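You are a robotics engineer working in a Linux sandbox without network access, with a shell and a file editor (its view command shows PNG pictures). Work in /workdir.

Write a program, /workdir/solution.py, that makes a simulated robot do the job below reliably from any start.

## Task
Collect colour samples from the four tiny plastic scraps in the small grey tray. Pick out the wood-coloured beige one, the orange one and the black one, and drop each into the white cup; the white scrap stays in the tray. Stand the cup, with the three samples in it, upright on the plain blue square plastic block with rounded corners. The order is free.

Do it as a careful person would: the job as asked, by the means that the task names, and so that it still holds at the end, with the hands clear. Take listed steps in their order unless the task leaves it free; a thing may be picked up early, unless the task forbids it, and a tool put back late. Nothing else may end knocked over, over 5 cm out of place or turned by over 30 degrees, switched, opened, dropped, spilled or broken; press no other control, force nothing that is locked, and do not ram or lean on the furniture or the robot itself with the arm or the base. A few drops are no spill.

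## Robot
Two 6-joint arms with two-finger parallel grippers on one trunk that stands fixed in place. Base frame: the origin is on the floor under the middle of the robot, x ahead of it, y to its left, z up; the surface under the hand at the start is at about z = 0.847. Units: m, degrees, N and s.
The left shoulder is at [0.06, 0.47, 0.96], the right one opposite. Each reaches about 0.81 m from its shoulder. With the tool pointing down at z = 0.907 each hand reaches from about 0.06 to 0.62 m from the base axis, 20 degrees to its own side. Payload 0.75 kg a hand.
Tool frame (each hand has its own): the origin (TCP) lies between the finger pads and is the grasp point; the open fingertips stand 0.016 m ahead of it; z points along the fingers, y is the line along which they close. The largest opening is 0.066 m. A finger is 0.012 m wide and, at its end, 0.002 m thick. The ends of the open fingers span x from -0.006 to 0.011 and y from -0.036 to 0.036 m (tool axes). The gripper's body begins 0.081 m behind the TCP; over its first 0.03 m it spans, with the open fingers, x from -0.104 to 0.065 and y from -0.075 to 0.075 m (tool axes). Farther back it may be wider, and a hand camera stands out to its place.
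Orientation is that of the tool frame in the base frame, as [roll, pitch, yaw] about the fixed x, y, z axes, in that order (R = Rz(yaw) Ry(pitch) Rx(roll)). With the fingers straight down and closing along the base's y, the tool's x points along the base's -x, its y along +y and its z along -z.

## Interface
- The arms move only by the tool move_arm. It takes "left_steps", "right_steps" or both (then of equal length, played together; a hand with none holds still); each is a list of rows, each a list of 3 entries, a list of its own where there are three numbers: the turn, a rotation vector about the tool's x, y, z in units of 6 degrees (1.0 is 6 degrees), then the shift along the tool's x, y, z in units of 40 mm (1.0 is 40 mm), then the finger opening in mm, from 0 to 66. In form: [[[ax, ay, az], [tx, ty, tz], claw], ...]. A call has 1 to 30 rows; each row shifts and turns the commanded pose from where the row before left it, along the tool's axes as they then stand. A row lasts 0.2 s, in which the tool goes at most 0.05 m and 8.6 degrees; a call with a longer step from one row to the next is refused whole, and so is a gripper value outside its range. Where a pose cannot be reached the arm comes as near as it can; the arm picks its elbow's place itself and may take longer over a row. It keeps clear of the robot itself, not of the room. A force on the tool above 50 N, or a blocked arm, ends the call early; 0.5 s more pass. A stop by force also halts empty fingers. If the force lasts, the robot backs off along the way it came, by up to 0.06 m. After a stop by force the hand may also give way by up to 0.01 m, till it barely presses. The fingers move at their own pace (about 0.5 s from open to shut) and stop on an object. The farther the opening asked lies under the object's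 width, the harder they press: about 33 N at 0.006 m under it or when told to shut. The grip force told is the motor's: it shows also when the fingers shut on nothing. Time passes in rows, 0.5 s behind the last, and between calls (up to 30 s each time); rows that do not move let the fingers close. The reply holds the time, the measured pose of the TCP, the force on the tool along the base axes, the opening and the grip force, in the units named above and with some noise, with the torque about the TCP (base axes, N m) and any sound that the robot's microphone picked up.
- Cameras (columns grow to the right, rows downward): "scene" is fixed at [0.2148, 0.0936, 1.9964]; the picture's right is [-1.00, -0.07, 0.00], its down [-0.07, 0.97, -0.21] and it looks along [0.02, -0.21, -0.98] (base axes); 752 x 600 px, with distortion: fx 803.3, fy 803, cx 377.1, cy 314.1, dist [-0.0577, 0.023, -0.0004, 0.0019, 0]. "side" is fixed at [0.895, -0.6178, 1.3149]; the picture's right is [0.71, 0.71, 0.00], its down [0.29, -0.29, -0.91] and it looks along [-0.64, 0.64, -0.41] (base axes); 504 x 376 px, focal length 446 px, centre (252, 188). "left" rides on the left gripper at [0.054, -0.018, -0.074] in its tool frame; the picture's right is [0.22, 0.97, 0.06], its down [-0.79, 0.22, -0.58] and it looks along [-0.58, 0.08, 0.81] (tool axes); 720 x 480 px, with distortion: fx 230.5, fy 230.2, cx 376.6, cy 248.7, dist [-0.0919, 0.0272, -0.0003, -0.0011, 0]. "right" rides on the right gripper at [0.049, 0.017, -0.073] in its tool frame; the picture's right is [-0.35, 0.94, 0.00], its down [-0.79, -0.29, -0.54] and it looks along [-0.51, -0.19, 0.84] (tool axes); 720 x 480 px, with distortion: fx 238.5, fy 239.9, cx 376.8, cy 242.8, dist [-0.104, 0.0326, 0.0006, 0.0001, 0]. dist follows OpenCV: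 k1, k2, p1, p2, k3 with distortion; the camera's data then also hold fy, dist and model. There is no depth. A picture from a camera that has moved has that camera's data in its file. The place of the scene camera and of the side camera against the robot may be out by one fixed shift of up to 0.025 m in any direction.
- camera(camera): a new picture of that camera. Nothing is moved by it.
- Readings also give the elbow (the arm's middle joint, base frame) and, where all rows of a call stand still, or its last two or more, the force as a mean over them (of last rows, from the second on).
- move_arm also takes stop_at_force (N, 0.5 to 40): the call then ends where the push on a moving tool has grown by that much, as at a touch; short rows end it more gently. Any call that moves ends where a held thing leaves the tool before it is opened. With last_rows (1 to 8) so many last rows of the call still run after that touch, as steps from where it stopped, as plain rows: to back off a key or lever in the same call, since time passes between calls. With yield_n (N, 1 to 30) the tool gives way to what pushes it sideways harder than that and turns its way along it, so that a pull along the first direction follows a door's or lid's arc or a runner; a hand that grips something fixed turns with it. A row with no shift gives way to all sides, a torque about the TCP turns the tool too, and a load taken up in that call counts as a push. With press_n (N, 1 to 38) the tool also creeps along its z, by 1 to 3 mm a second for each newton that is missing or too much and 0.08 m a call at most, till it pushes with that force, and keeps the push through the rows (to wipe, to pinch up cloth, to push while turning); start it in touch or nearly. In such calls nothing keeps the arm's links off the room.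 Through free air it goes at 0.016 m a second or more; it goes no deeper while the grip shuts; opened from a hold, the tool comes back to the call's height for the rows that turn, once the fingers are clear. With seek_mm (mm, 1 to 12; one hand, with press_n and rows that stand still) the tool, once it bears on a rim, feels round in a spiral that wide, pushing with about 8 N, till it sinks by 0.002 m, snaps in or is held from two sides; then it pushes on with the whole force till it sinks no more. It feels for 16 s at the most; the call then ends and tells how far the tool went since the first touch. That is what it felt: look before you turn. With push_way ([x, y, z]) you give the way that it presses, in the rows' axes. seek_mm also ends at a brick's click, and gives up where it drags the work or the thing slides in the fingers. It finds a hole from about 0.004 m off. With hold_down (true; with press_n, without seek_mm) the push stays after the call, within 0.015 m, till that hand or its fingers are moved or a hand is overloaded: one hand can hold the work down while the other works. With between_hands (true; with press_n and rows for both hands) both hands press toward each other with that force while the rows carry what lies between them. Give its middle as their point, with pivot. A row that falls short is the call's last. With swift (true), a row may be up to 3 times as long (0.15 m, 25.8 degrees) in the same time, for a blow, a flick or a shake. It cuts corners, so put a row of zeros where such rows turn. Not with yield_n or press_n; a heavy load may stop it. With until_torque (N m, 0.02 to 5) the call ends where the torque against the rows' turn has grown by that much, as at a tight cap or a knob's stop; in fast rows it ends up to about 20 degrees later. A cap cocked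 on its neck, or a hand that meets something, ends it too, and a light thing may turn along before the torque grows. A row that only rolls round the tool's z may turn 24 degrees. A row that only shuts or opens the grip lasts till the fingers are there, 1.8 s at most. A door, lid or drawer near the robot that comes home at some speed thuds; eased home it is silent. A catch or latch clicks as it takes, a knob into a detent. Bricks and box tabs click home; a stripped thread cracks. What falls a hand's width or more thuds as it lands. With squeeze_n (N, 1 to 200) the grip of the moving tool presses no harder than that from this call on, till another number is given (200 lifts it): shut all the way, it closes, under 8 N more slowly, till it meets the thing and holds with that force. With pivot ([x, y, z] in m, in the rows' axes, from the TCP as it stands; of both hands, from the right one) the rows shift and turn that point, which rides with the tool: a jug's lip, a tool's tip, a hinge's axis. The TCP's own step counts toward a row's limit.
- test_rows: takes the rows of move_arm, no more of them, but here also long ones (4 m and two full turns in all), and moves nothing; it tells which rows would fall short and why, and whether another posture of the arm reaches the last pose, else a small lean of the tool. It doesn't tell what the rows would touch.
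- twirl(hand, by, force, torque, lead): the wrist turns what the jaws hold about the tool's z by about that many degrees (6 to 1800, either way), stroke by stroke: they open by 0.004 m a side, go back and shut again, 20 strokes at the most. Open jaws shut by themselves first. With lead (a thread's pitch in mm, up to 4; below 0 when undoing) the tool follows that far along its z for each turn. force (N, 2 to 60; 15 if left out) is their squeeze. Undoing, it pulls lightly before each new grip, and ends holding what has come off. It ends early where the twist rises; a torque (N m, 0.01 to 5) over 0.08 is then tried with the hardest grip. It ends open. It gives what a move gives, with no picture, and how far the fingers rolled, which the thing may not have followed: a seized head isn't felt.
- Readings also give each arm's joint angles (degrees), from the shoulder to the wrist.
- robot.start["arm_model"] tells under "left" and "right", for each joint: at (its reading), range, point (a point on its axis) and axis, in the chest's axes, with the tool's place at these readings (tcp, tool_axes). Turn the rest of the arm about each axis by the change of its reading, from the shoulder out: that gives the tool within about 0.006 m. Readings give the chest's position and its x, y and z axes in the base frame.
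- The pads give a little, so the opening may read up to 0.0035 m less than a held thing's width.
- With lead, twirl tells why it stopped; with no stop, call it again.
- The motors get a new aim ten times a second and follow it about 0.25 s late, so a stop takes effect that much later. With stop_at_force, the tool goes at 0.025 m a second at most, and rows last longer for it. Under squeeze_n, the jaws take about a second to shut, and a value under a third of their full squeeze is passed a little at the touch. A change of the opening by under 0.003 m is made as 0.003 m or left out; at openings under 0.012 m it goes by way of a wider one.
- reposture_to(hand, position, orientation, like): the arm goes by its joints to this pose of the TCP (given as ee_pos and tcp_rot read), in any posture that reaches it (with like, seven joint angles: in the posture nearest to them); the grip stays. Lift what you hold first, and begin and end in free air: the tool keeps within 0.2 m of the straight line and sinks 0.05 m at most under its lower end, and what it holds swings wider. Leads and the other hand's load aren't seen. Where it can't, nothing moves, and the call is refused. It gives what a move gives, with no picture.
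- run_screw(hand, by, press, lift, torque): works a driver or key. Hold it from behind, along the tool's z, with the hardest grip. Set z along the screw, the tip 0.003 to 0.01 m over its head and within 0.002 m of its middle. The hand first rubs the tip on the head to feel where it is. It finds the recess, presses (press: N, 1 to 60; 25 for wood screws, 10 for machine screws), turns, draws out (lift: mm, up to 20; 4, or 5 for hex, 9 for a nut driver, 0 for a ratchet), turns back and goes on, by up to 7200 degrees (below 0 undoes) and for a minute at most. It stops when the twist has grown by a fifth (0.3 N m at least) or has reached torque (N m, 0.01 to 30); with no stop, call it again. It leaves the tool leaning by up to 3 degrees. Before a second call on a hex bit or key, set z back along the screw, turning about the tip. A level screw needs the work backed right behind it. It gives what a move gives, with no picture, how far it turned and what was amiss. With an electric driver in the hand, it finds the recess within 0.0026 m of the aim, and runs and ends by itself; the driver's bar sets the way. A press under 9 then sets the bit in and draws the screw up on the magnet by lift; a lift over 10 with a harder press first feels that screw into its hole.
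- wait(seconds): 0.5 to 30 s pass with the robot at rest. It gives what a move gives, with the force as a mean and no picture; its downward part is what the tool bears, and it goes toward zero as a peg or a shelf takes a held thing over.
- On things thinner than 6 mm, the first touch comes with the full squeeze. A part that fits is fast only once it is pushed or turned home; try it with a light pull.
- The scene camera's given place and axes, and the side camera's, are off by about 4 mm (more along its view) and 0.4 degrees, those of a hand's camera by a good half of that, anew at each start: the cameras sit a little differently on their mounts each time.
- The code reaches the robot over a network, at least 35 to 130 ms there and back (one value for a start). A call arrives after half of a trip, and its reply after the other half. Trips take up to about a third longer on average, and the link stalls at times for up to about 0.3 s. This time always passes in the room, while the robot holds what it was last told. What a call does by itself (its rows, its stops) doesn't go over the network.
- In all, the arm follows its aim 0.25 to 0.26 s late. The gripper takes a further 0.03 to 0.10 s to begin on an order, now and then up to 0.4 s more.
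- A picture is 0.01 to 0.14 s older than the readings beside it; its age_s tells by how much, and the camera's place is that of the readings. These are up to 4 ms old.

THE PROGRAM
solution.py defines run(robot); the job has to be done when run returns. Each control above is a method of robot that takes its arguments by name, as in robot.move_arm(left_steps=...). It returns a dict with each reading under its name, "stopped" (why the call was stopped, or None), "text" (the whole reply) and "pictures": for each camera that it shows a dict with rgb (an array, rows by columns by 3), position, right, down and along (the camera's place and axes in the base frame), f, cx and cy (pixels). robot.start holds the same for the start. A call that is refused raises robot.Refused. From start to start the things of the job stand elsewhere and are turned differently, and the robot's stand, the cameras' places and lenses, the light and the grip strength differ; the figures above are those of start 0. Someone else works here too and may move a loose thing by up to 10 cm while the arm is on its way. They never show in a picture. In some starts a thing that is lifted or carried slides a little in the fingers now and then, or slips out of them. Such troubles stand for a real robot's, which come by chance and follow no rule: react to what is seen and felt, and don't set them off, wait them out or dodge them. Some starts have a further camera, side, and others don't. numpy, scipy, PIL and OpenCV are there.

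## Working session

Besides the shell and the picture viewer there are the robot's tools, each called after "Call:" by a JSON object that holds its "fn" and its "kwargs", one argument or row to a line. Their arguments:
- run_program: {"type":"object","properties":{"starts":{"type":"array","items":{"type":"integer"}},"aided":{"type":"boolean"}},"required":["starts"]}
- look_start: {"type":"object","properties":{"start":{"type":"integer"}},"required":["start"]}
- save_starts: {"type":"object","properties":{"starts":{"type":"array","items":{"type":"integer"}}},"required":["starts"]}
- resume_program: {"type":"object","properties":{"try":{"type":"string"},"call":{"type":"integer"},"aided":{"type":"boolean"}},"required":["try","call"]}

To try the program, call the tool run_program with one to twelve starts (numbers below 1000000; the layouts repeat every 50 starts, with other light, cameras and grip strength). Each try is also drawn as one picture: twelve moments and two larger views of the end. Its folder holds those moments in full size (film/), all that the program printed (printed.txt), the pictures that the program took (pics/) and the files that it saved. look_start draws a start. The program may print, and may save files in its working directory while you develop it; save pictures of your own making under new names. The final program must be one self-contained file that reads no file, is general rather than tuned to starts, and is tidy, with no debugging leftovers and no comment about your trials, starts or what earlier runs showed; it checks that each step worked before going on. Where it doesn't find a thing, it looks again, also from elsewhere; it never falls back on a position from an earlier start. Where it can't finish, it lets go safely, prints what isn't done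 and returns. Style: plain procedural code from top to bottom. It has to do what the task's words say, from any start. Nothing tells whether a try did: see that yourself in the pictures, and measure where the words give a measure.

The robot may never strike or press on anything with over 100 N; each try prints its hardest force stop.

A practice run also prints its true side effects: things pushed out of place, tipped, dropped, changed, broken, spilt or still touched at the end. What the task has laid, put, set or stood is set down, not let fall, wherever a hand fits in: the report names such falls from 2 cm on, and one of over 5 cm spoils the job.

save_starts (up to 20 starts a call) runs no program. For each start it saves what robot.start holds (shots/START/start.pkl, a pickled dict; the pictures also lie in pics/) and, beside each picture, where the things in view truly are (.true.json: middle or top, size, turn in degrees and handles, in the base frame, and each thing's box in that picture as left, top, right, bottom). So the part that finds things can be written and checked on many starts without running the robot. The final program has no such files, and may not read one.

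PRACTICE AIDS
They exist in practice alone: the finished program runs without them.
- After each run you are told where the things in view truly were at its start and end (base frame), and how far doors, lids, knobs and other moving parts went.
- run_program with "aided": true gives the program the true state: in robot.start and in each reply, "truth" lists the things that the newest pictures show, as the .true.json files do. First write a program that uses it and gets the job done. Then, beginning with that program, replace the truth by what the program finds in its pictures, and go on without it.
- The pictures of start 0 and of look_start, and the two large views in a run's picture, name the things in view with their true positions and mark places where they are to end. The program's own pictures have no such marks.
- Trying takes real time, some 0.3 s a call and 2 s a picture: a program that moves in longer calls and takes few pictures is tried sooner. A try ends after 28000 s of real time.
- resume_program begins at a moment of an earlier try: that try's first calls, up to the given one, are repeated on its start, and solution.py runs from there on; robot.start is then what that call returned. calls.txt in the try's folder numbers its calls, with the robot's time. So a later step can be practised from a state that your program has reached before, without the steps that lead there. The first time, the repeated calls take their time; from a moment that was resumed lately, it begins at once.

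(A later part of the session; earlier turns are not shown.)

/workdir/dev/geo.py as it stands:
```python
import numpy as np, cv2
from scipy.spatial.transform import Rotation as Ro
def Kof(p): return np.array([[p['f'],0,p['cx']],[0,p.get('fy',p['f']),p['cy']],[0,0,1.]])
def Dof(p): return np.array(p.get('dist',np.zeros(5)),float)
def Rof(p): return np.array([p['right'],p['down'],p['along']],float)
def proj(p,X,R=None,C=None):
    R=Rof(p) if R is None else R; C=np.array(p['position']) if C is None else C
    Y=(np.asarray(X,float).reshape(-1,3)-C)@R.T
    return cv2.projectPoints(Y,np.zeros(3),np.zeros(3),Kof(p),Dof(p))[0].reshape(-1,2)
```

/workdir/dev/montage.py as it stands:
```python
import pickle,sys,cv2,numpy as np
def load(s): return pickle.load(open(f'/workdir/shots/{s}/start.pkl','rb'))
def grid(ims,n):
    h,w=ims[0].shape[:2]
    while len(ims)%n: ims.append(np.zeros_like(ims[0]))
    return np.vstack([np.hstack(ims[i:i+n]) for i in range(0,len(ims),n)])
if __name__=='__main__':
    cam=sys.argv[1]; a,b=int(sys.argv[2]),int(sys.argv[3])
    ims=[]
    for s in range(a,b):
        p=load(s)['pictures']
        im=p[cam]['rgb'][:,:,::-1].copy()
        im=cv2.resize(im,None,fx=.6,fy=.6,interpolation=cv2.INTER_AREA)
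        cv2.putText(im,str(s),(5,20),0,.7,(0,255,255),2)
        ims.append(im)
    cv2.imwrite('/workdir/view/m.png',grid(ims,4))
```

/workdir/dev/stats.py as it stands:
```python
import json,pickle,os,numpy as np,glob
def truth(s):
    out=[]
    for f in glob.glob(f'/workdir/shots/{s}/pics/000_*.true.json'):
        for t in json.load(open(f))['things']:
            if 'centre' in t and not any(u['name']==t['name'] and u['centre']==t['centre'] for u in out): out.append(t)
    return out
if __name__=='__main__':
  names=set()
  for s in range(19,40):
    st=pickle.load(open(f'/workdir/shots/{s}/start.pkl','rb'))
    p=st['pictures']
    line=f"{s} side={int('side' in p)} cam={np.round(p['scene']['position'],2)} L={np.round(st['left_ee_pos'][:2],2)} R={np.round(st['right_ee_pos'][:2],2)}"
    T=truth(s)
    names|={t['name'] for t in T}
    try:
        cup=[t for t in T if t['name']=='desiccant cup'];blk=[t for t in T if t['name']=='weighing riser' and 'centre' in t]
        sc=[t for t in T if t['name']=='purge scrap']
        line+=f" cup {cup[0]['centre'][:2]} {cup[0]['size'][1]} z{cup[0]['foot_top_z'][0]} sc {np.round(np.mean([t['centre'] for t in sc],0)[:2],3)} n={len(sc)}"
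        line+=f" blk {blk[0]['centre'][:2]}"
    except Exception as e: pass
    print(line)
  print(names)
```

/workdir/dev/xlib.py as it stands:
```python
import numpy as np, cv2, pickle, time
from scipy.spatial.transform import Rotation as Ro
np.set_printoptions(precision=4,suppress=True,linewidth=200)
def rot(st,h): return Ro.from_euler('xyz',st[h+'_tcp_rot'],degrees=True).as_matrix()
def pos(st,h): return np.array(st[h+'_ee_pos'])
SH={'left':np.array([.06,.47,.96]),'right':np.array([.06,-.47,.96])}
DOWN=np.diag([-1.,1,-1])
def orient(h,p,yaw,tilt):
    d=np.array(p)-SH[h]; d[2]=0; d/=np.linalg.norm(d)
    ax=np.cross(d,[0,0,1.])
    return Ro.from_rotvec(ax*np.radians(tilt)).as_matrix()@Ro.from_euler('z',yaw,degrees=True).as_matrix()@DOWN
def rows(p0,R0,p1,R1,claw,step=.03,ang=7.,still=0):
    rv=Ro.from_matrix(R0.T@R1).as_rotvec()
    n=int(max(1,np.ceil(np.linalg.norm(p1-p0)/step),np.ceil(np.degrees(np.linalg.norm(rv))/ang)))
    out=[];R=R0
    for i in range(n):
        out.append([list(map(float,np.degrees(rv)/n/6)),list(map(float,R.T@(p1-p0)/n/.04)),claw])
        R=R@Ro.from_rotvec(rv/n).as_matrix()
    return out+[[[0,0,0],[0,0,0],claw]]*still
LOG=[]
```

```bash
cd /workdir && python3 -c "
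import sys; sys.path.insert(0,'dev')
from stats import *
from montage import *
for s in (18,68,118,22,72,122):
    st=load(s)
    print(s,list(st['pictures']),st['pictures']['scene']['position'],st['left_ee_pos'],[(t['name'][:5],t['centre'],t['size'][0],t['yaw']) for t in sorted(truth(s),key=lambda t:t['name']) if t['name'] in('purge scrap','scrap tray','desiccant cup')])
print([(s,t['centre'][:2]) for s in range(40) for t in truth(s) if t['name']=='filament spool'])
cv2.imwrite('view/m.png',grid([load(s)['pictures']['side']['rgb'][:,:,::-1].copy() for s in (2,5,6,7,9,13,23,34)],4))
"
```

```text
18 ['scene', 'right', 'left', 'side'] [-0.0334 -0.1961  1.9605] [0.3961, 0.4704, 1.1041] [('desic', [0.421, -0.266, 0.886], 0.074, -37.0), ('purge', [0.365, -0.018, 0.86], 0.015, -162.0), ('purge', [0.361, 0.05, 0.86], 0.015, -149.0), ('purge', [0.393, -0.016, 0.86], 0.015, -57.0), ('purge', [0.375, -0.063, 0.86], 0.015, -104.0), ('scrap', [0.377, -0.016, 0.873], 0.142, -104.0)]
68 ['scene', 'right', 'left', 'side'] [0.2844 0.0667 2.0225] [0.3967, 0.4702, 1.1358] [('desic', [0.421, -0.266, 0.886], 0.074, -37.0), ('purge', [0.365, -0.018, 0.86], 0.015, -162.0), ('purge', [0.361, 0.05, 0.86], 0.015, -149.0), ('purge', [0.393, -0.016, 0.86], 0.015, -57.0), ('purge', [0.375, -0.063, 0.86], 0.015, -104.0)]
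118 ['scene', 'right', 'left', 'side'] [0.7425 0.4266 1.7767] [0.3961, 0.4705, 1.1049] [('desic', [0.421, -0.266, 0.886], 0.074, -37.0), ('purge', [0.365, -0.018, 0.86], 0.015, -162.0), ('purge', [0.361, 0.05, 0.86], 0.015, -149.0), ('purge', [0.393, -0.016, 0.86], 0.015, -57.0), ('purge', [0.375, -0.063, 0.86], 0.015, -104.0), ('scrap', [0.377, -0.016, 0.873], 0.142, -104.0)]
22 ['scene', 'right', 'left', 'side'] [0.8819 0.3749 1.7145] [0.3004, 0.4701, 1.1568] [('desic', [0.324, -0.221, 0.887], 0.072, 2.0), ('purge', [0.373, 0.066, 0.862], 0.016, 51.0), ('purge', [0.353, -0.004, 0.862], 0.016, -175.0), ('purge', [0.337, 0.056, 0.862], 0.016, -151.0), ('purge', [0.395, -0.017, 0.862], 0.016, -77.0), ('scrap', [0.376, 0.025, 0.874], 0.14, -77.0)]
72 ['scene', 'right', 'left', 'side'] [ 0.4061 -0.1028  2.0047] [0.3965, 0.4704, 1.1325] [('desic', [0.324, -0.221, 0.887], 0.072, 2.0), ('purge', [0.373, 0.066, 0.862], 0.016, 51.0), ('purge', [0.353, -0.004, 0.862], 0.016, -175.0), ('purge', [0.337, 0.056, 0.862], 0.016, -151.0), ('purge', [0.395, -0.017, 0.862], 0.016, -77.0), ('scrap', [0.376, 0.025, 0.874], 0.14, -77.0)]
122 ['scene', 'right', 'left', 'side'] [ 0.5388 -0.1884  1.8426] [0.2879, 0.0389, 1.1069] [('desic', [0.324, -0.221, 0.887], 0.072, 2.0), ('purge', [0.373, 0.066, 0.862], 0.016, 51.0), ('purge', [0.353, -0.004, 0.862], 0.016, -175.0), ('purge', [0.337, 0.056, 0.862], 0.016, -151.0), ('purge', [0.395, -0.017, 0.862], 0.016, -77.0), ('scrap', [0.376, 0.025, 0.874], 0.14, -77.0)]
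[(0, [0.459, 0.836]), (10, [0.509, 0.818]), (12, [0.585, 0.779]), (18, [0.531, 0.777]), (19, [0.428, 0.859]), (22, [0.512, 0.8])]
```

View /workdir/view/m.png

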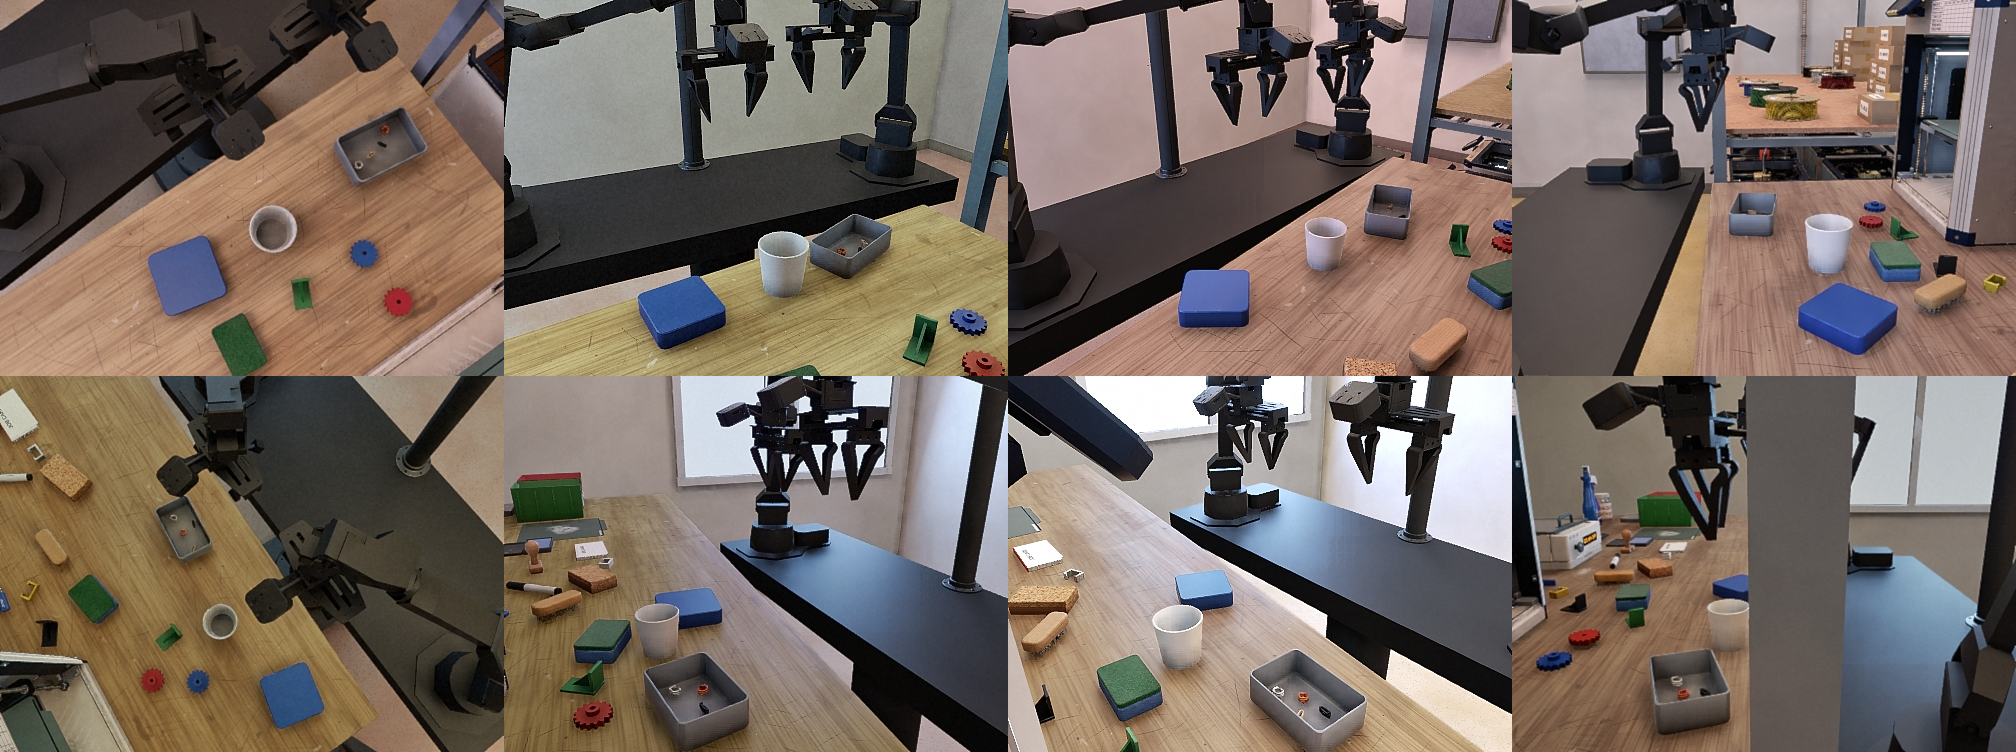

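```bash
cd /workdir && cat >> dev/xlib.py <<'E'
def axes(yaw,lean):
    return Ro.from_rotvec(np.radians([lean[1],-lean[0],0])).as_matrix()@Ro.from_euler('z',yaw,degrees=True).as_matrix()@DOWN
def stretch(h,p,lean): return np.linalg.norm(p-.2*axes(0,lean)[:,2]-SH[h])
def needlean(h,p,extra=(0,0),lim=.585):
    d=(np.array(p)-SH[h])[:2]; d/=np.linalg.norm(d)
    for t in range(0,70):
        if stretch(h,p,d*t+extra)<lim: break
    return d*t+extra
def azim(h,p): return np.degrees(np.arctan2(p[1]-SH[h][1],p[0]-SH[h][0]))
ARM={}
def init(st):
    for h in SH: ARM[h]=dict(p=pos(st,h),R=rot(st,h),yaw=0.,lean=np.zeros(2))
def path(h,p,yaw,lean,claw,step=.035):
    a=ARM[h]; p=np.array(p,float); lean=np.array(lean,float)
    n=int(max(1,np.ceil(np.linalg.norm(p-a['p'])/step),np.ceil((abs(yaw-a['yaw'])+np.linalg.norm(lean-a['lean']))/7.5)))
    out=[];P,R=a['p'],a['R']
    for i in range(1,n+1):
        s=i/n; P1=a['p']+s*(p-a['p']); R1=axes(a['yaw']+s*(yaw-a['yaw']),a['lean']+s*(lean-a['lean']))
        out.append([(np.degrees(Ro.from_matrix(R.T@R1).as_rotvec())/6).tolist(),(R.T@(P1-P)/.04).tolist(),claw]); P,R=P1,R1
    ARM[h]=dict(p=p,R=R,yaw=yaw,lean=lean)
    return out
def go(robot,h,p,yaw,lean,claw,tag='',**kw):
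    rw=path(h,p,yaw,lean,claw)
    for i in range(0,len(rw),30): r=robot.move_arm(**{h+'_steps':rw[i:i+30]},**kw)
    r['cmd']=(h,ARM[h]['p'],ARM[h]['R']); r['tag']=tag; LOG.append(r)
    if r['stopped']: print('stopped',tag,r['stopped'])
    return r
TR={}
def note(r):
    sc=[t for t in r.get('truth',[]) if t['name']=='purge scrap']
    if len(sc)==4 or (sc and 'scraps' not in TR): TR['scraps']=sc
    for t in r.get('truth',[]):
        if 'centre' in t and t['name'] in ('scrap tray','desiccant cup','weighing riser'): TR[t['name']]=t
def snap(robot,c,tag):
    r=robot.camera(camera=c); note(r); r['tag']=tag; r['TR']=dict(TR)
    q=dict(r); q['pictures']={c:dict(r['pictures'][c],rgb=None)}
    LOG.append(q); return r['pictures'][c]
E
cat dev/xlib.py - > solution.py <<'E'
def run(robot):
    st=robot.start; init(st); note(st)
    rng=np.random.default_rng(int(abs(st['pictures']['scene']['position'][0])*1e4))
    PARK={'left':([.17,.24,1.09],-65),'right':([.17,-.24,1.09],65)}
    park=lambda h:go(robot,h,*PARK[h],[0,0],0,'park')
    park('left');park('right'); snap(robot,'scene','scene')
    if 'side' in st['pictures']: snap(robot,'side','side')
    z0=TR['desiccant cup']['foot_top_z'][0]
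    at=lambda n:np.array(TR[n]['centre'][:2]) if n in TR else np.mean([t['centre'][:2] for t in TR['scraps']],0)
    A='left' if at('scrap tray')[1]>0.04 else 'right'
    B='left' if at('weighing riser')[1]>0 else 'right'
    def view(h,n,z,off,dy,tl,claw,tag):
        p=np.r_[at(n)+rng.uniform(-off,off,2),z0+z+.016]
        lean=needlean(h,p,rng.uniform(-tl,tl,2))
        if np.linalg.norm(lean)>42: return
        yaw=azim(h,p)+rng.uniform(-dy,dy)*(1 if np.linalg.norm(lean)<25 else .3)
        a=ARM[h]
        if a['p'][2]<z0+.15: go(robot,h,np.r_[a['p'][:2],z0+.155],a['yaw'],needlean(h,np.r_[a['p'][:2],z0+.155],a['lean'],.598),claw,'up')
        p1=np.r_[p[:2],max(z0+.155,p[2]+.02)]
        go(robot,h,p1,yaw,needlean(h,p1,lean,.598),claw,'over')
        go(robot,h,p,yaw,lean,claw,'down'); snap(robot,h,tag)
    view(A,'scrap tray',.15,.02,0,0,0,'tray')
    view(A,'scrap tray',.11,.03,60,5,26,'tray')
    for z in (.1,.08,.07,.07): view(A,'scrap tray',z,.035,140,12,26,'tray')
    for z in (.15,.11): view(A,'desiccant cup',z,.02,60,5,12,'cup')
    snap(robot,'scene','scene')
    if B!=A: 
        a=ARM[A]; p=np.r_[a['p'][:2]*.8+.2*SH[A][:2],z0+.18]; go(robot,A,p,a['yaw'],a['lean'],26,'up'); park(A)
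    view(B,'desiccant cup',.15,.03,30,5,0,'cup')
    for z in (.12,.10): view(B,'desiccant cup',z,.035,90,5,26,'cup')
    for z in (.15,.12): view(B,'weighing riser',z,.04,60,5,26,'block')
    pickle.dump(LOG,open('log.pkl','wb'))
E
```

```text
(no output)
```

Call:
{"fn": "run_program", "kwargs": {
  "starts": [1,5,7,8],
  "aided": true
}}

```text
start 1: the program ran to its end; ended at 58 s after 53 calls; force stops 0; side effects: none; picture: runs/006_start1/film.png
truly, at the start (base frame, m): purge scrap middle [0.351, -0.21, 0.86], turned -42.0 degrees; desiccant cup middle [0.421, -0.079, 0.889], turned 160.0 degrees; purge scrap middle [0.332, -0.284, 0.86], turned 113.0 degrees; purge scrap middle [0.384, -0.242, 0.86], turned -29.0 degrees; weighing riser top [0.427, 0.133, 0.878], turned 8.0 degrees; purge scrap middle [0.367, -0.305, 0.86], turned -86.0 degrees; scrap tray middle [0.354, -0.262, 0.873], turned -86.0 degrees; weighing riser middle [0.427, 0.133, 0.864], turned 12.0 degrees; printed bracket middle [0.504, 0.017, 0.87], turned 28.0 degrees; sanding block middle [0.603, -0.435, 0.865], turned 27.0 degrees; printed gear middle [0.559, 0.119, 0.857], turned -18.0 degrees; sponge middle [0.55, -0.094, 0.866]; nail brush middle [0.647, -0.258, 0.867], turned -76.0 degrees; printed clip middle [0.647, -0.521, 0.858], turned 65.0 degrees; printed gear middle [0.603, 0.209, 0.857], turned -51.0 degrees; usb stick middle [0.702, -0.239, 0.854], turned 109.0 degrees
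truly, at the end (base frame, m): purge scrap middle [0.351, -0.21, 0.86], turned -42.0 degrees; desiccant cup middle [0.422, -0.079, 0.89], turned 160.0 degrees; purge scrap middle [0.332, -0.284, 0.86], turned 113.0 degrees; purge scrap middle [0.384, -0.242, 0.86], turned -29.0 degrees; weighing riser top [0.427, 0.133, 0.878], turned 8.0 degrees; weighing riser middle [0.427, 0.133, 0.864], turned 12.0 degrees; printed bracket middle [0.504, 0.017, 0.87], turned 28.0 degrees; printed gear middle [0.559, 0.119, 0.857], turned -18.0 degrees; printed gear middle [0.603, 0.209, 0.857], turned -51.0 degrees; sponge middle [0.55, -0.094, 0.866]; scrap tray middle [0.354, -0.262, 0.873], turned -86.0 degrees; purge scrap middle [0.367, -0.305, 0.86], turned -86.0 degrees; printed bracket middle [0.756, -0.08, 0.87], turned 22.0 degrees; printed clip middle [0.706, -0.161, 0.858], turned 94.0 degrees; nail brush middle [0.647, -0.258, 0.867], turned -76.0 degrees
truly, parts that move: printer nine bed slides from -220 (shut) to 24 (open) mm: -120 at the start, -120 to -120 on the way, -120 at the end

start 5: the program ran to its end; ended at 63 s after 53 calls; force stops 0; side effects: none; picture: runs/006_start5/film.png
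truly, at the start (base frame, m): purge scrap middle [0.37, 0.149, 0.855], turned -53.0 degrees; desiccant cup middle [0.409, -0.044, 0.885], turned 153.0 degrees; purge scrap middle [0.376, 0.094, 0.855], turned -66.0 degrees; purge scrap middle [0.39, 0.125, 0.855], turned -74.0 degrees; weighing riser top [0.416, -0.216, 0.874], turned 93.0 degrees; scrap tray middle [0.379, 0.112, 0.867], turned -68.0 degrees; purge scrap middle [0.406, 0.071, 0.855], turned -68.0 degrees; weighing riser middle [0.416, -0.216, 0.86], turned 97.0 degrees; printed bracket middle [0.615, 0.053, 0.866], turned -58.0 degrees; printed gear middle [0.604, 0.156, 0.853], turned -80.0 degrees
truly, at the end (base frame, m): purge scrap middle [0.37, 0.149, 0.855], turned -53.0 degrees; desiccant cup middle [0.409, -0.044, 0.885], turned 153.0 degrees; purge scrap middle [0.376, 0.094, 0.855], turned -66.0 degrees; purge scrap middle [0.39, 0.125, 0.855], turned -74.0 degrees; weighing riser top [0.416, -0.216, 0.874], turned 93.0 degrees; weighing riser middle [0.416, -0.216, 0.86], turned 97.0 degrees; sponge middle [0.645, -0.139, 0.862]; purge scrap middle [0.406, 0.071, 0.855], turned -68.0 degrees; scrap tray middle [0.379, 0.112, 0.867], turned -68.0 degrees; printed bracket middle [0.615, 0.053, 0.866], turned -58.0 degrees; nail brush middle [0.768, -0.222, 0.862], turned -74.0 degrees; sanding block middle [0.732, -0.435, 0.86], turned 4.0 degrees; printed bracket middle [0.815, -0.104, 0.866], turned 30.0 degrees; printed gear middle [0.674, 0.105, 0.853], turned -66.0 degrees; printed gear middle [0.604, 0.156, 0.853], turned -80.0 degrees; printed clip middle [0.846, -0.159, 0.854], turned 94.0 degrees

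start 7: the program ran to its end; ended at 63 s after 50 calls; force stops 0; side effects: none; picture: runs/006_start7/film.png
truly, at the start (base frame, m): purge scrap middle [0.337, 0.159, 0.854], turned -62.0 degrees; desiccant cup middle [0.476, -0.078, 0.884], turned 33.0 degrees; purge scrap middle [0.341, 0.097, 0.854], turned -32.0 degrees; purge scrap middle [0.364, 0.14, 0.854], turned -83.0 degrees; weighing riser top [0.482, -0.263, 0.872], turned 134.0 degrees; scrap tray middle [0.343, 0.113, 0.868], turned -96.0 degrees; purge scrap middle [0.348, 0.068, 0.854], turned -96.0 degrees; weighing riser middle [0.482, -0.263, 0.858], turned 138.0 degrees; sponge middle [0.589, -0.094, 0.86]; printed gear middle [0.589, 0.099, 0.852], turned -96.0 degrees; nail brush middle [0.629, -0.211, 0.861], turned -144.0 degrees
truly, at the end (base frame, m): purge scrap middle [0.337, 0.159, 0.854], turned -62.0 degrees; desiccant cup middle [0.476, -0.078, 0.884], turned 33.0 degrees; purge scrap middle [0.341, 0.097, 0.854], turned -32.0 degrees; purge scrap middle [0.364, 0.14, 0.854], turned -83.0 degrees; weighing riser top [0.482, -0.263, 0.872], turned 134.0 degrees; weighing riser middle [0.482, -0.263, 0.858], turned 138.0 degrees; nail brush middle [0.629, -0.211, 0.861], turned -144.0 degrees; sponge middle [0.589, -0.094, 0.86]; printed bracket middle [0.674, -0.103, 0.864], turned 79.0 degrees; scrap tray middle [0.343, 0.113, 0.868], turned -96.0 degrees; printed clip middle [0.736, -0.158, 0.852], turned 43.0 degrees; sanding block middle [0.689, -0.435, 0.859], turned -47.0 degrees; purge scrap middle [0.348, 0.068, 0.854], turned -96.0 degrees; printed clip middle [0.614, -0.539, 0.852], turned 100.0 degrees; printed bracket middle [0.647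, 0.048, 0.864], turned 15.0 degrees; printed gear middle [0.589, 0.099, 0.852], turned -96.0 degrees
truly, parts that move: printer nine screen turns from -12 (shut) to 25 (open) degrees: -0 at the start, -0 to -0 on the way, -0 at the end; dryer heat dial turns from -50 (shut) to 50 (open) degrees: -50 at the start, -50 to -50 on the way, -50 at the end

start 8: the program ran to its end; ended at 60 s after 53 calls; force stops 0; side effects: none; picture: runs/006_start8/film.png
truly, at the start (base frame, m): purge scrap middle [0.436, 0.232, 0.861], turned -18.0 degrees; desiccant cup middle [0.405, -0.015, 0.889], turned -89.0 degrees; purge scrap middle [0.468, 0.212, 0.861], turned 109.0 degrees; purge scrap middle [0.445, 0.18, 0.861], turned 68.0 degrees; weighing riser top [0.343, -0.18, 0.882], turned -75.0 degrees; weighing riser middle [0.343, -0.18, 0.867], turned -71.0 degrees; scrap tray middle [0.463, 0.192, 0.873], turned -87.0 degrees; purge scrap middle [0.475, 0.15, 0.861], turned -87.0 degrees; printed bracket middle [0.615, -0.024, 0.872], turned -2.0 degrees; sponge middle [0.624, -0.188, 0.868]
truly, at the end (base frame, m): purge scrap middle [0.436, 0.232, 0.861], turned -18.0 degrees; desiccant cup middle [0.405, -0.015, 0.889], turned -89.0 degrees; purge scrap middle [0.468, 0.212, 0.861], turned 109.0 degrees; purge scrap middle [0.445, 0.18, 0.861], turned 68.0 degrees; weighing riser top [0.343, -0.18, 0.882], turned -75.0 degrees; weighing riser middle [0.343, -0.18, 0.867], turned -71.0 degrees; sponge middle [0.624, -0.188, 0.868]; printed bracket middle [0.615, -0.024, 0.872], turned -2.0 degrees; scrap tray middle [0.463, 0.192, 0.873], turned -87.0 degrees; printed clip middle [0.561, -0.494, 0.86], turned 89.0 degrees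; purge scrap middle [0.475, 0.15, 0.861], turned -87.0 degrees; nail brush middle [0.688, -0.321, 0.868], turned -179.0 degrees; sanding block middle [0.63, -0.44, 0.866], turned -48.0 degrees; printed clip middle [0.749, -0.25, 0.86], turned 87.0 degrees; printed gear middle [0.655, 0.08, 0.859], turned -91.0 degrees
```

```bash
cd /workdir && cat > dev/data.py <<'E'
import sys; sys.path.insert(0,'/workdir/dev')
import pickle,glob,cv2,numpy as np,os
def views(run):
    L=pickle.load(open(f'/workdir/runs/{run}/log.pkl','rb'))
    files=[f for f in sorted(glob.glob(f'/workdir/runs/{run}/pics/*.png')) if not os.path.basename(f).startswith('000')]
    out=[];last=None
    for r in L:
        if 'left_ee_pos' in r: last=r
        for c,p in r['pictures'].items():
            f=files[len(out)]; assert f.endswith(c+'.png')
            p=dict(p,rgb=cv2.imread(f)[:,:,::-1].copy())
            out.append(dict(cam=c,pic=p,st=last,tag=r['tag'],TR=r['TR'],file=f,truth=r.get('truth')))
    return out
E
python3 - <<'E'
import sys; sys.path.insert(0,'/workdir/dev')
from data import *; from montage import grid
ims=[]
for s in (1,5,7,8):
    V=views(f'006_start{s}')
    t=[v for v in V if v['tag']=='tray']; c=[v for v in V if v['tag']=='cup']
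    for v in (t[2],t[5],c[0],c[-1]): ims.append(v['pic']['rgb'][0:300,130:590,::-1].copy())
cv2.imwrite('/workdir/view/m.png',grid(ims,4))
E
```

```text
(no output)
```

View /workdir/view/m.png

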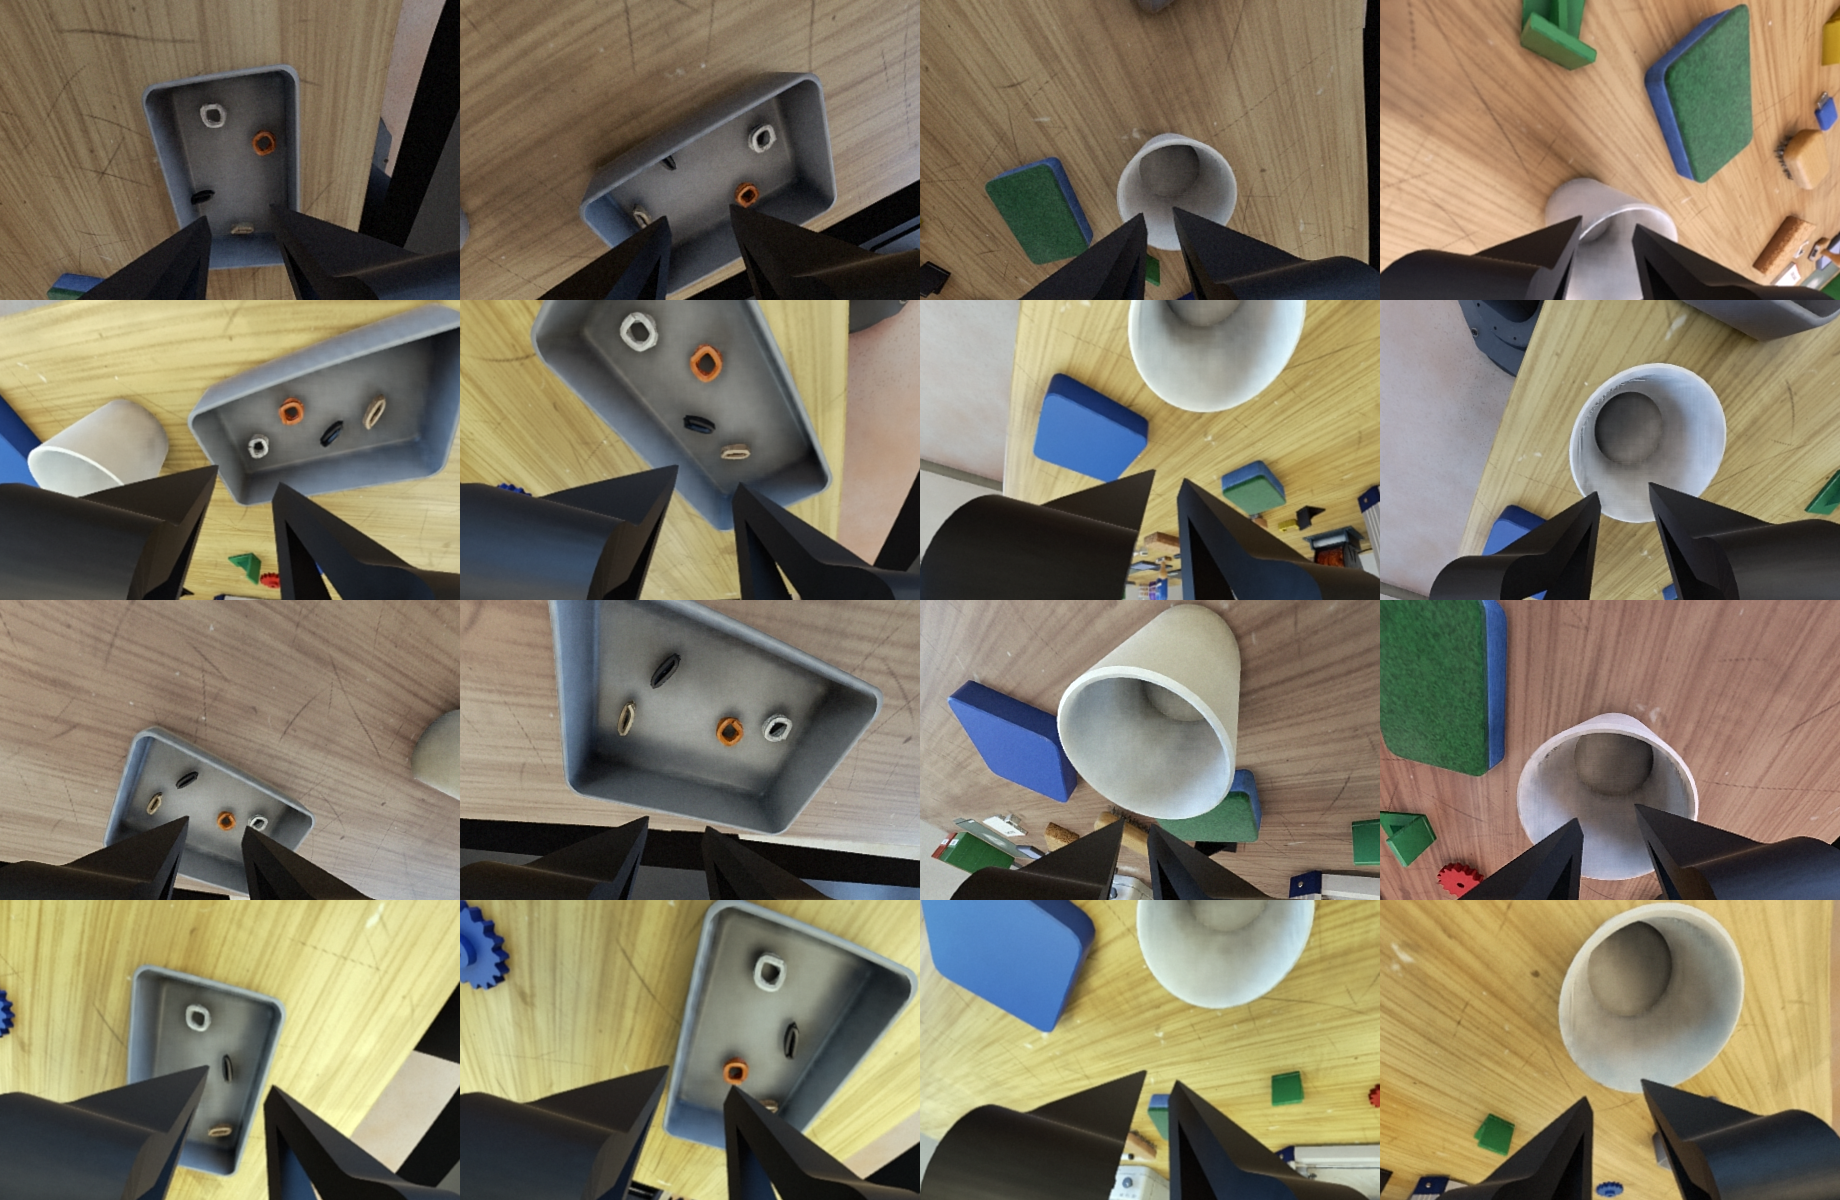

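```bash
cd /workdir && cat > dev/fing2.py <<'E'
import sys; sys.path.insert(0,'/workdir/dev')
from geo import *; from montage import grid,load; from xlib import *
# h behind tip, x lo, x hi, y inner, y outer
SEC=np.array([[0,-3,8,0,1.5],[20,-10,13,2.2,10.5],[40,-18,18,4.5,19.5],[55,-24,21.5,6.2,26],[63,-27,30,7,27.5],[72,-31,32,8,28],[97,-23,23,10,29]])/1000
def draw(p,st,h,k=2):
    R=rot(st,h);P=pos(st,h);w=st[h+'_gripper_width']
    im=cv2.resize((255*(p['rgb'][:,:,::-1]/255.)**.55).astype(np.uint8),None,fx=k,fy=k,interpolation=cv2.INTER_CUBIC)
    for s in (-1,1):
        for xi in (1,2):
            for yi in (3,4):
                X=np.c_[SEC[:,xi],s*(w/2+SEC[:,yi]),.016-SEC[:,0]][:6]
                u=(proj(p,P+X@R.T)+.5)*k-.5
                cv2.polylines(im,[np.int32(u*8)],False,(0,0,255) if xi==2 else (0,255,0),1,cv2.LINE_AA,3)
                for q in u: cv2.circle(im,tuple(np.int32(np.clip(q,-9999,9999))),2,(0,255,255),-1)
    return im[150*k:400*k,130*k:590*k]
ims=[]
L=pickle.load(open('runs/003_start0/log.pkl','rb'))
for r in L:
    if 'right_ee_pos' in r: last=r
    if 'right' in r['pictures'] and len(ims)<2: ims.append(draw(r['pictures']['right'],last,'right'))
for s,h in ((8,'right'),(11,'left'),(14,'right'),(16,'left')):
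    st=load(s); ims.append(draw(st['pictures'][h],st,h))
cv2.imwrite('view/m.png',grid(ims,2))
E
python3 dev/fing2.py
```

```text
(no output)
```

View /workdir/view/m.png

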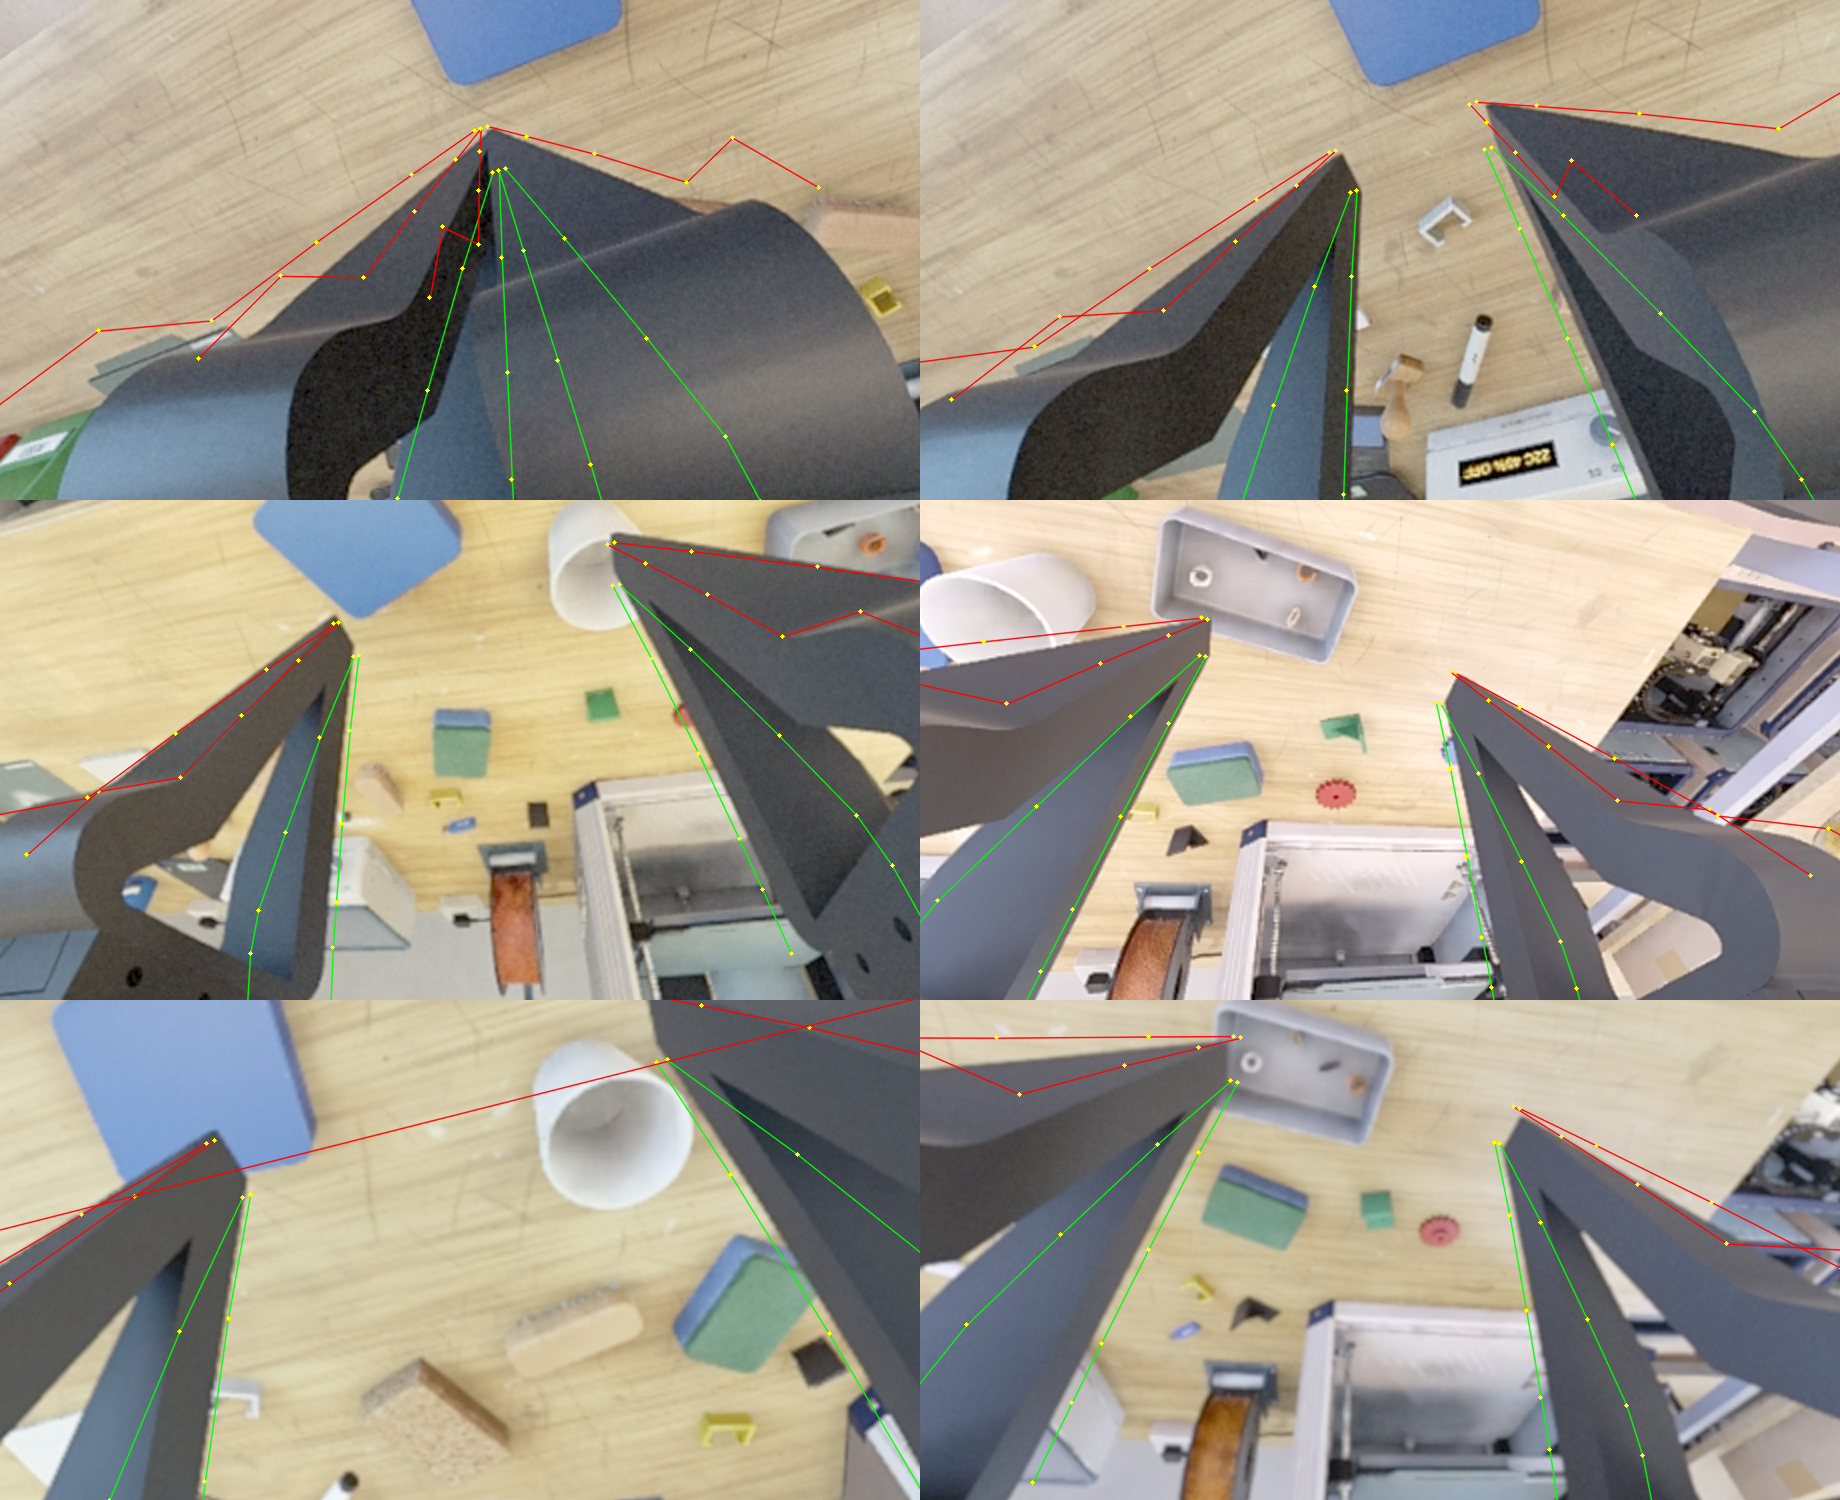

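```bash
cd /workdir && mkdir -p src && cat > src/a_head.py <<'E'
"""Put the beige, orange and black scraps into the cup and stand the cup on the blue block."""
import cv2
import numpy as np
from scipy import ndimage
from scipy.spatial.transform import Rotation

UP = np.array([0.0, 0.0, 1.0])
E
cat > src/b_cam.py <<'E'


# ---------------------------------------------------------------- pictures

def turn(rotvec):
    return Rotation.from_rotvec(rotvec).as_matrix()


def unit(v):
    return v / np.maximum(np.linalg.norm(v, axis=-1, keepdims=True), 1e-12)


def make_view(picture):
    """A picture with its camera and its tones: log brightness, warmth and greenness."""
    rgb = np.asarray(picture["rgb"], np.float32)
    red, green, blue = cv2.split(np.log(cv2.GaussianBlur(rgb, (0, 0), 0.7) + 10))
    axes = np.array([picture["right"], picture["down"], picture["along"]], float)
    return {"tone": cv2.merge([(red + green + blue) / 3, red - blue, green - (red + blue) / 2]),
            "free": np.ones(rgb.shape[:2], np.float32),
            "eye": np.array(picture["position"], float),
            "axes": Rotation.from_matrix(axes).as_matrix(),
            "focal": np.array([picture["f"], picture.get("fy", picture["f"])], float),
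            "centre": np.array([picture["cx"], picture["cy"]], float),
            "dist": np.array(picture.get("dist", np.zeros(5)), float)}


def distort(view, x, y):
    k1, k2, p1, p2, k3 = view["dist"]
    x, y = np.clip(x, -30, 30), np.clip(y, -30, 30)
    r2 = np.minimum(x * x + y * y, 9.0)
    gain = 1 + r2 * (k1 + r2 * (k2 + r2 * k3)) + 2 * (p1 * y + p2 * x)
    return np.stack([x * gain + p2 * r2, y * gain + p1 * r2], -1)


def project(view, points):
    q = (points - view["eye"]) @ view["axes"].T
    depth = np.maximum(q[..., 2], 1e-4)
    return distort(view, q[..., 0] / depth, q[..., 1] / depth) * view["focal"] + view["centre"]


def rays(view, pixels):
    wanted = (np.asarray(pixels, float) - view["centre"]) / view["focal"]
    q = wanted.copy()
    for _ in range(25):
        q += 0.8 * (wanted - distort(view, q[..., 0], q[..., 1]))
    return unit(np.concatenate([q, np.ones_like(q[..., :1])], -1) @ view["axes"])


def sample(image, pixels):
    grid = np.float32(pixels).reshape(len(pixels), -1, 2)
    return cv2.remap(image, grid, None, cv2.INTER_LINEAR).reshape(pixels.shape[:-1] + image.shape[2:])


def shifted(view, shift, rotvec, pivot):
    """The view with its camera turned about the pivot and then shifted."""
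    rot = turn(rotvec)
    return dict(view, eye=pivot + rot @ (view["eye"] - pivot) + shift, axes=view["axes"] @ rot.T)


def edge_strength(view, pixels, normals, contrast, offsets):
    """How well the tone steps across the normals suit the expected contrast, from 0 to 1.

    A contrast is three weights: brighter inside, cooler inside, and any step in brightness.
    """
    line = pixels[:, None] + offsets[:, None] * normals[:, None]
    inside, outside = line - normals[:, None], line + normals[:, None]
    step = sample(view["tone"], inside) - sample(view["tone"], outside)
    clear = np.minimum(sample(view["free"], inside), sample(view["free"], outside)) > 0.999
    raw = (contrast[:, :1] * step[..., 0] - contrast[:, 1:2] * step[..., 1]
           + contrast[:, 2:] * np.abs(step[..., 0]))
    raw = np.maximum(raw, 0) * clear
    return raw / (raw + 0.15)


def fit_edges(model, guess, mean, information, reaches):
    """Pull a model's outline onto the picture's edges, against a Gaussian prior.

    model(values, like) gives the view, the outline's points, points just outside them and
    their contrasts; like fixes which points are visible. Gives the values, their information,
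    the share of the visible outline that lies on edges and the share that is visible.
    """
    values = np.array(guess, float)
    for reach in reaches:
        view, points, beyond, contrast = model(values, values)
        pixels = project(view, points)
        normals = unit(project(view, beyond) - pixels)
        offsets = np.linspace(-reach, reach, 4 * int(np.ceil(reach)) + 1)
        strength = edge_strength(view, pixels, normals, contrast, offsets)
        votes = ndimage.uniform_filter1d(strength, 3, axis=0) * np.exp(-0.5 * (offsets / reach) ** 2)
        peak = votes.argmax(1)
        near = np.abs(offsets - offsets[peak][:, None]) < 1.3
        best = (strength * near).max(1)
        pull = np.maximum(strength - 0.75 * best[:, None], 0) * near + 1e-9
        gap = pull @ offsets / pull.sum(1)
        slopes = []
        for nudge in np.eye(len(values)) * 1e-5:
            moved = project(*model(values + nudge, values)[:2])
            slopes.append(((moved - pixels) * normals).sum(1) / 1e-5)
        slopes = np.array(slopes).T
        visible = sample(view["free"], pixels) > 0.999
        change = np.zeros(len(values))
        for scale in (reach, reach / 2, reach / 3, reach / 4):
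            miss = gap - slopes @ change
            weight = 0.6 * np.minimum(best, 0.5) * visible / (1 + (miss / max(scale, 0.6)) ** 2) ** 2
            total = information + slopes.T @ (slopes * weight[:, None])
            change = np.linalg.solve(total, slopes.T @ (weight * gap) + information @ (mean - values))
        values += change
    on_edge = visible & (np.abs(gap - slopes @ change) < 1.0) & (best > 0.25)
    return values, total, on_edge.sum() / max(visible.sum(), 1), visible.mean()
E
cat > dev/fingfit.py <<'E'
import sys; sys.path.insert(0,'/workdir/dev')
exec(open('/workdir/src/a_head.py').read()+open('/workdir/src/b_cam.py').read())
from montage import load; import os
np.set_printoptions(precision=3,suppress=True,linewidth=200)
def edges(g,w):
    h=np.linspace(.001,.046,16); P=[];T=[]
    for s in (-1,1):
        a=np.c_[g[0]+g[1]*h,s*(w/2+g[2]+g[3]*h),.016-h]; b=np.c_[g[4]+g[5]*h,s*(w/2+g[6]+g[7]*h),.016-h]
        t=np.c_[np.linspace(-.001,.006,5),np.full(5,s*(w/2+g[6])),np.full(5,g[8])]
        for c in (a,b,t): P.append(c); T.append(np.tile(unit(c[-1]-c[0]),(len(c),1)))
    P=np.vstack(P); mid=np.c_[np.zeros(len(P)),np.sign(P[:,1])*(w/2+.005),np.full(len(P),-.005)]
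    return P,np.vstack(T),mid
V=[]
for s in sorted(map(int,os.listdir('/workdir/shots'))):
    st=load(s)
    for h in ('left','right'):
        v=make_view(st['pictures'][h]); R=Rotation.from_euler('xyz',st[h+'_tcp_rot'],degrees=True).as_matrix()
        v['eye']=R.T@(v['eye']-st[h+'_ee_pos']); v['axes']=v['axes']@R; v['w']=st[h+'_gripper_width']; V.append(v)
g0=np.array([.008,.25,.0015,.45,-.003,-.37,0,.11,.016]); gs=np.array([.002,.05,.001,.05,.002,.05,.0005,.03,.001])
g=g0.copy(); X=np.zeros((len(V),6))
pri=np.diag(1/np.array([.002]*3+[.004]*3)**2)
def mk(v,G=None):
    def model(x,like):
        w=shifted(v,x[:3],x[3:6],v['eye']); P,T,mid=edges(x[6:] if G is None else G,v['w'])
        p=project(w,P); t=unit(project(w,P+T*1e-4)-p); n=np.c_[-t[:,1],t[:,0]]; n*=np.sign(((p-project(w,mid))*n).sum(1))[:,None]
        return w,P,(w['eye']+rays(w,p+n)*.1 if x is like else None),np.tile([-1.,0,0],(len(P),1))
    return model
for it in range(3):
    A=np.diag(1/gs**2); b=A@(g0-g); Q=[]
    for i,v in enumerate(V):
        X[i],_,q,vis=fit_edges(mk(v,g),X[i],np.zeros(6),pri,(20,12,6,3) if it==0 else (4,2)); Q.append(q)
        I=np.zeros((15,15)); I[:6,:6]=pri; W=np.diag(1/gs**2); I[6:,6:]=W
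        x,tot,_,_=fit_edges(mk(v),np.r_[X[i],g],np.r_[np.zeros(6),g],I,(3,))
        M=np.linalg.inv(np.linalg.inv(tot)[6:,6:]); A+=M-W; b+=M@(x[6:]-g)
    g=g+np.linalg.solve(A,b)
    print(g*[1e3,1,1e3,1,1e3,1,1e3,1,1e3],'mean',X.mean(0)*1e3,'sd',X.std(0)*1e3,'q',np.percentile(Q,[0,10,50]))
E
time python3 dev/fingfit.py
```

```text
[ 7.498  0.222  1.915  0.428 -1.553 -0.358  0.03   0.098 14.454] mean [-0.342 -0.548  3.102  0.088  0.294  0.151] sd [1.685 1.508 1.536 0.516 0.497 0.64 ] q [0.378 0.526 0.635]
[ 7.676  0.209  1.896  0.427 -1.03  -0.356 -0.094  0.096 14.3  ] mean [-0.021 -0.557  0.711  0.035 -0.524  0.305] sd [1.755 1.497 1.81  0.49  0.464 0.758] q [0.703 0.824 0.919]
[ 7.786  0.206  1.797  0.427 -0.886 -0.355 -0.147  0.095 14.35 ] mean [ 0.007 -0.565  0.128  0.076 -0.334  0.252] sd [1.781 1.489 1.951 0.695 0.521 1.074] q [0.838 0.878 0.986]
real	0m8.255s
user	0m6.832s
sys	0m1.034s
```

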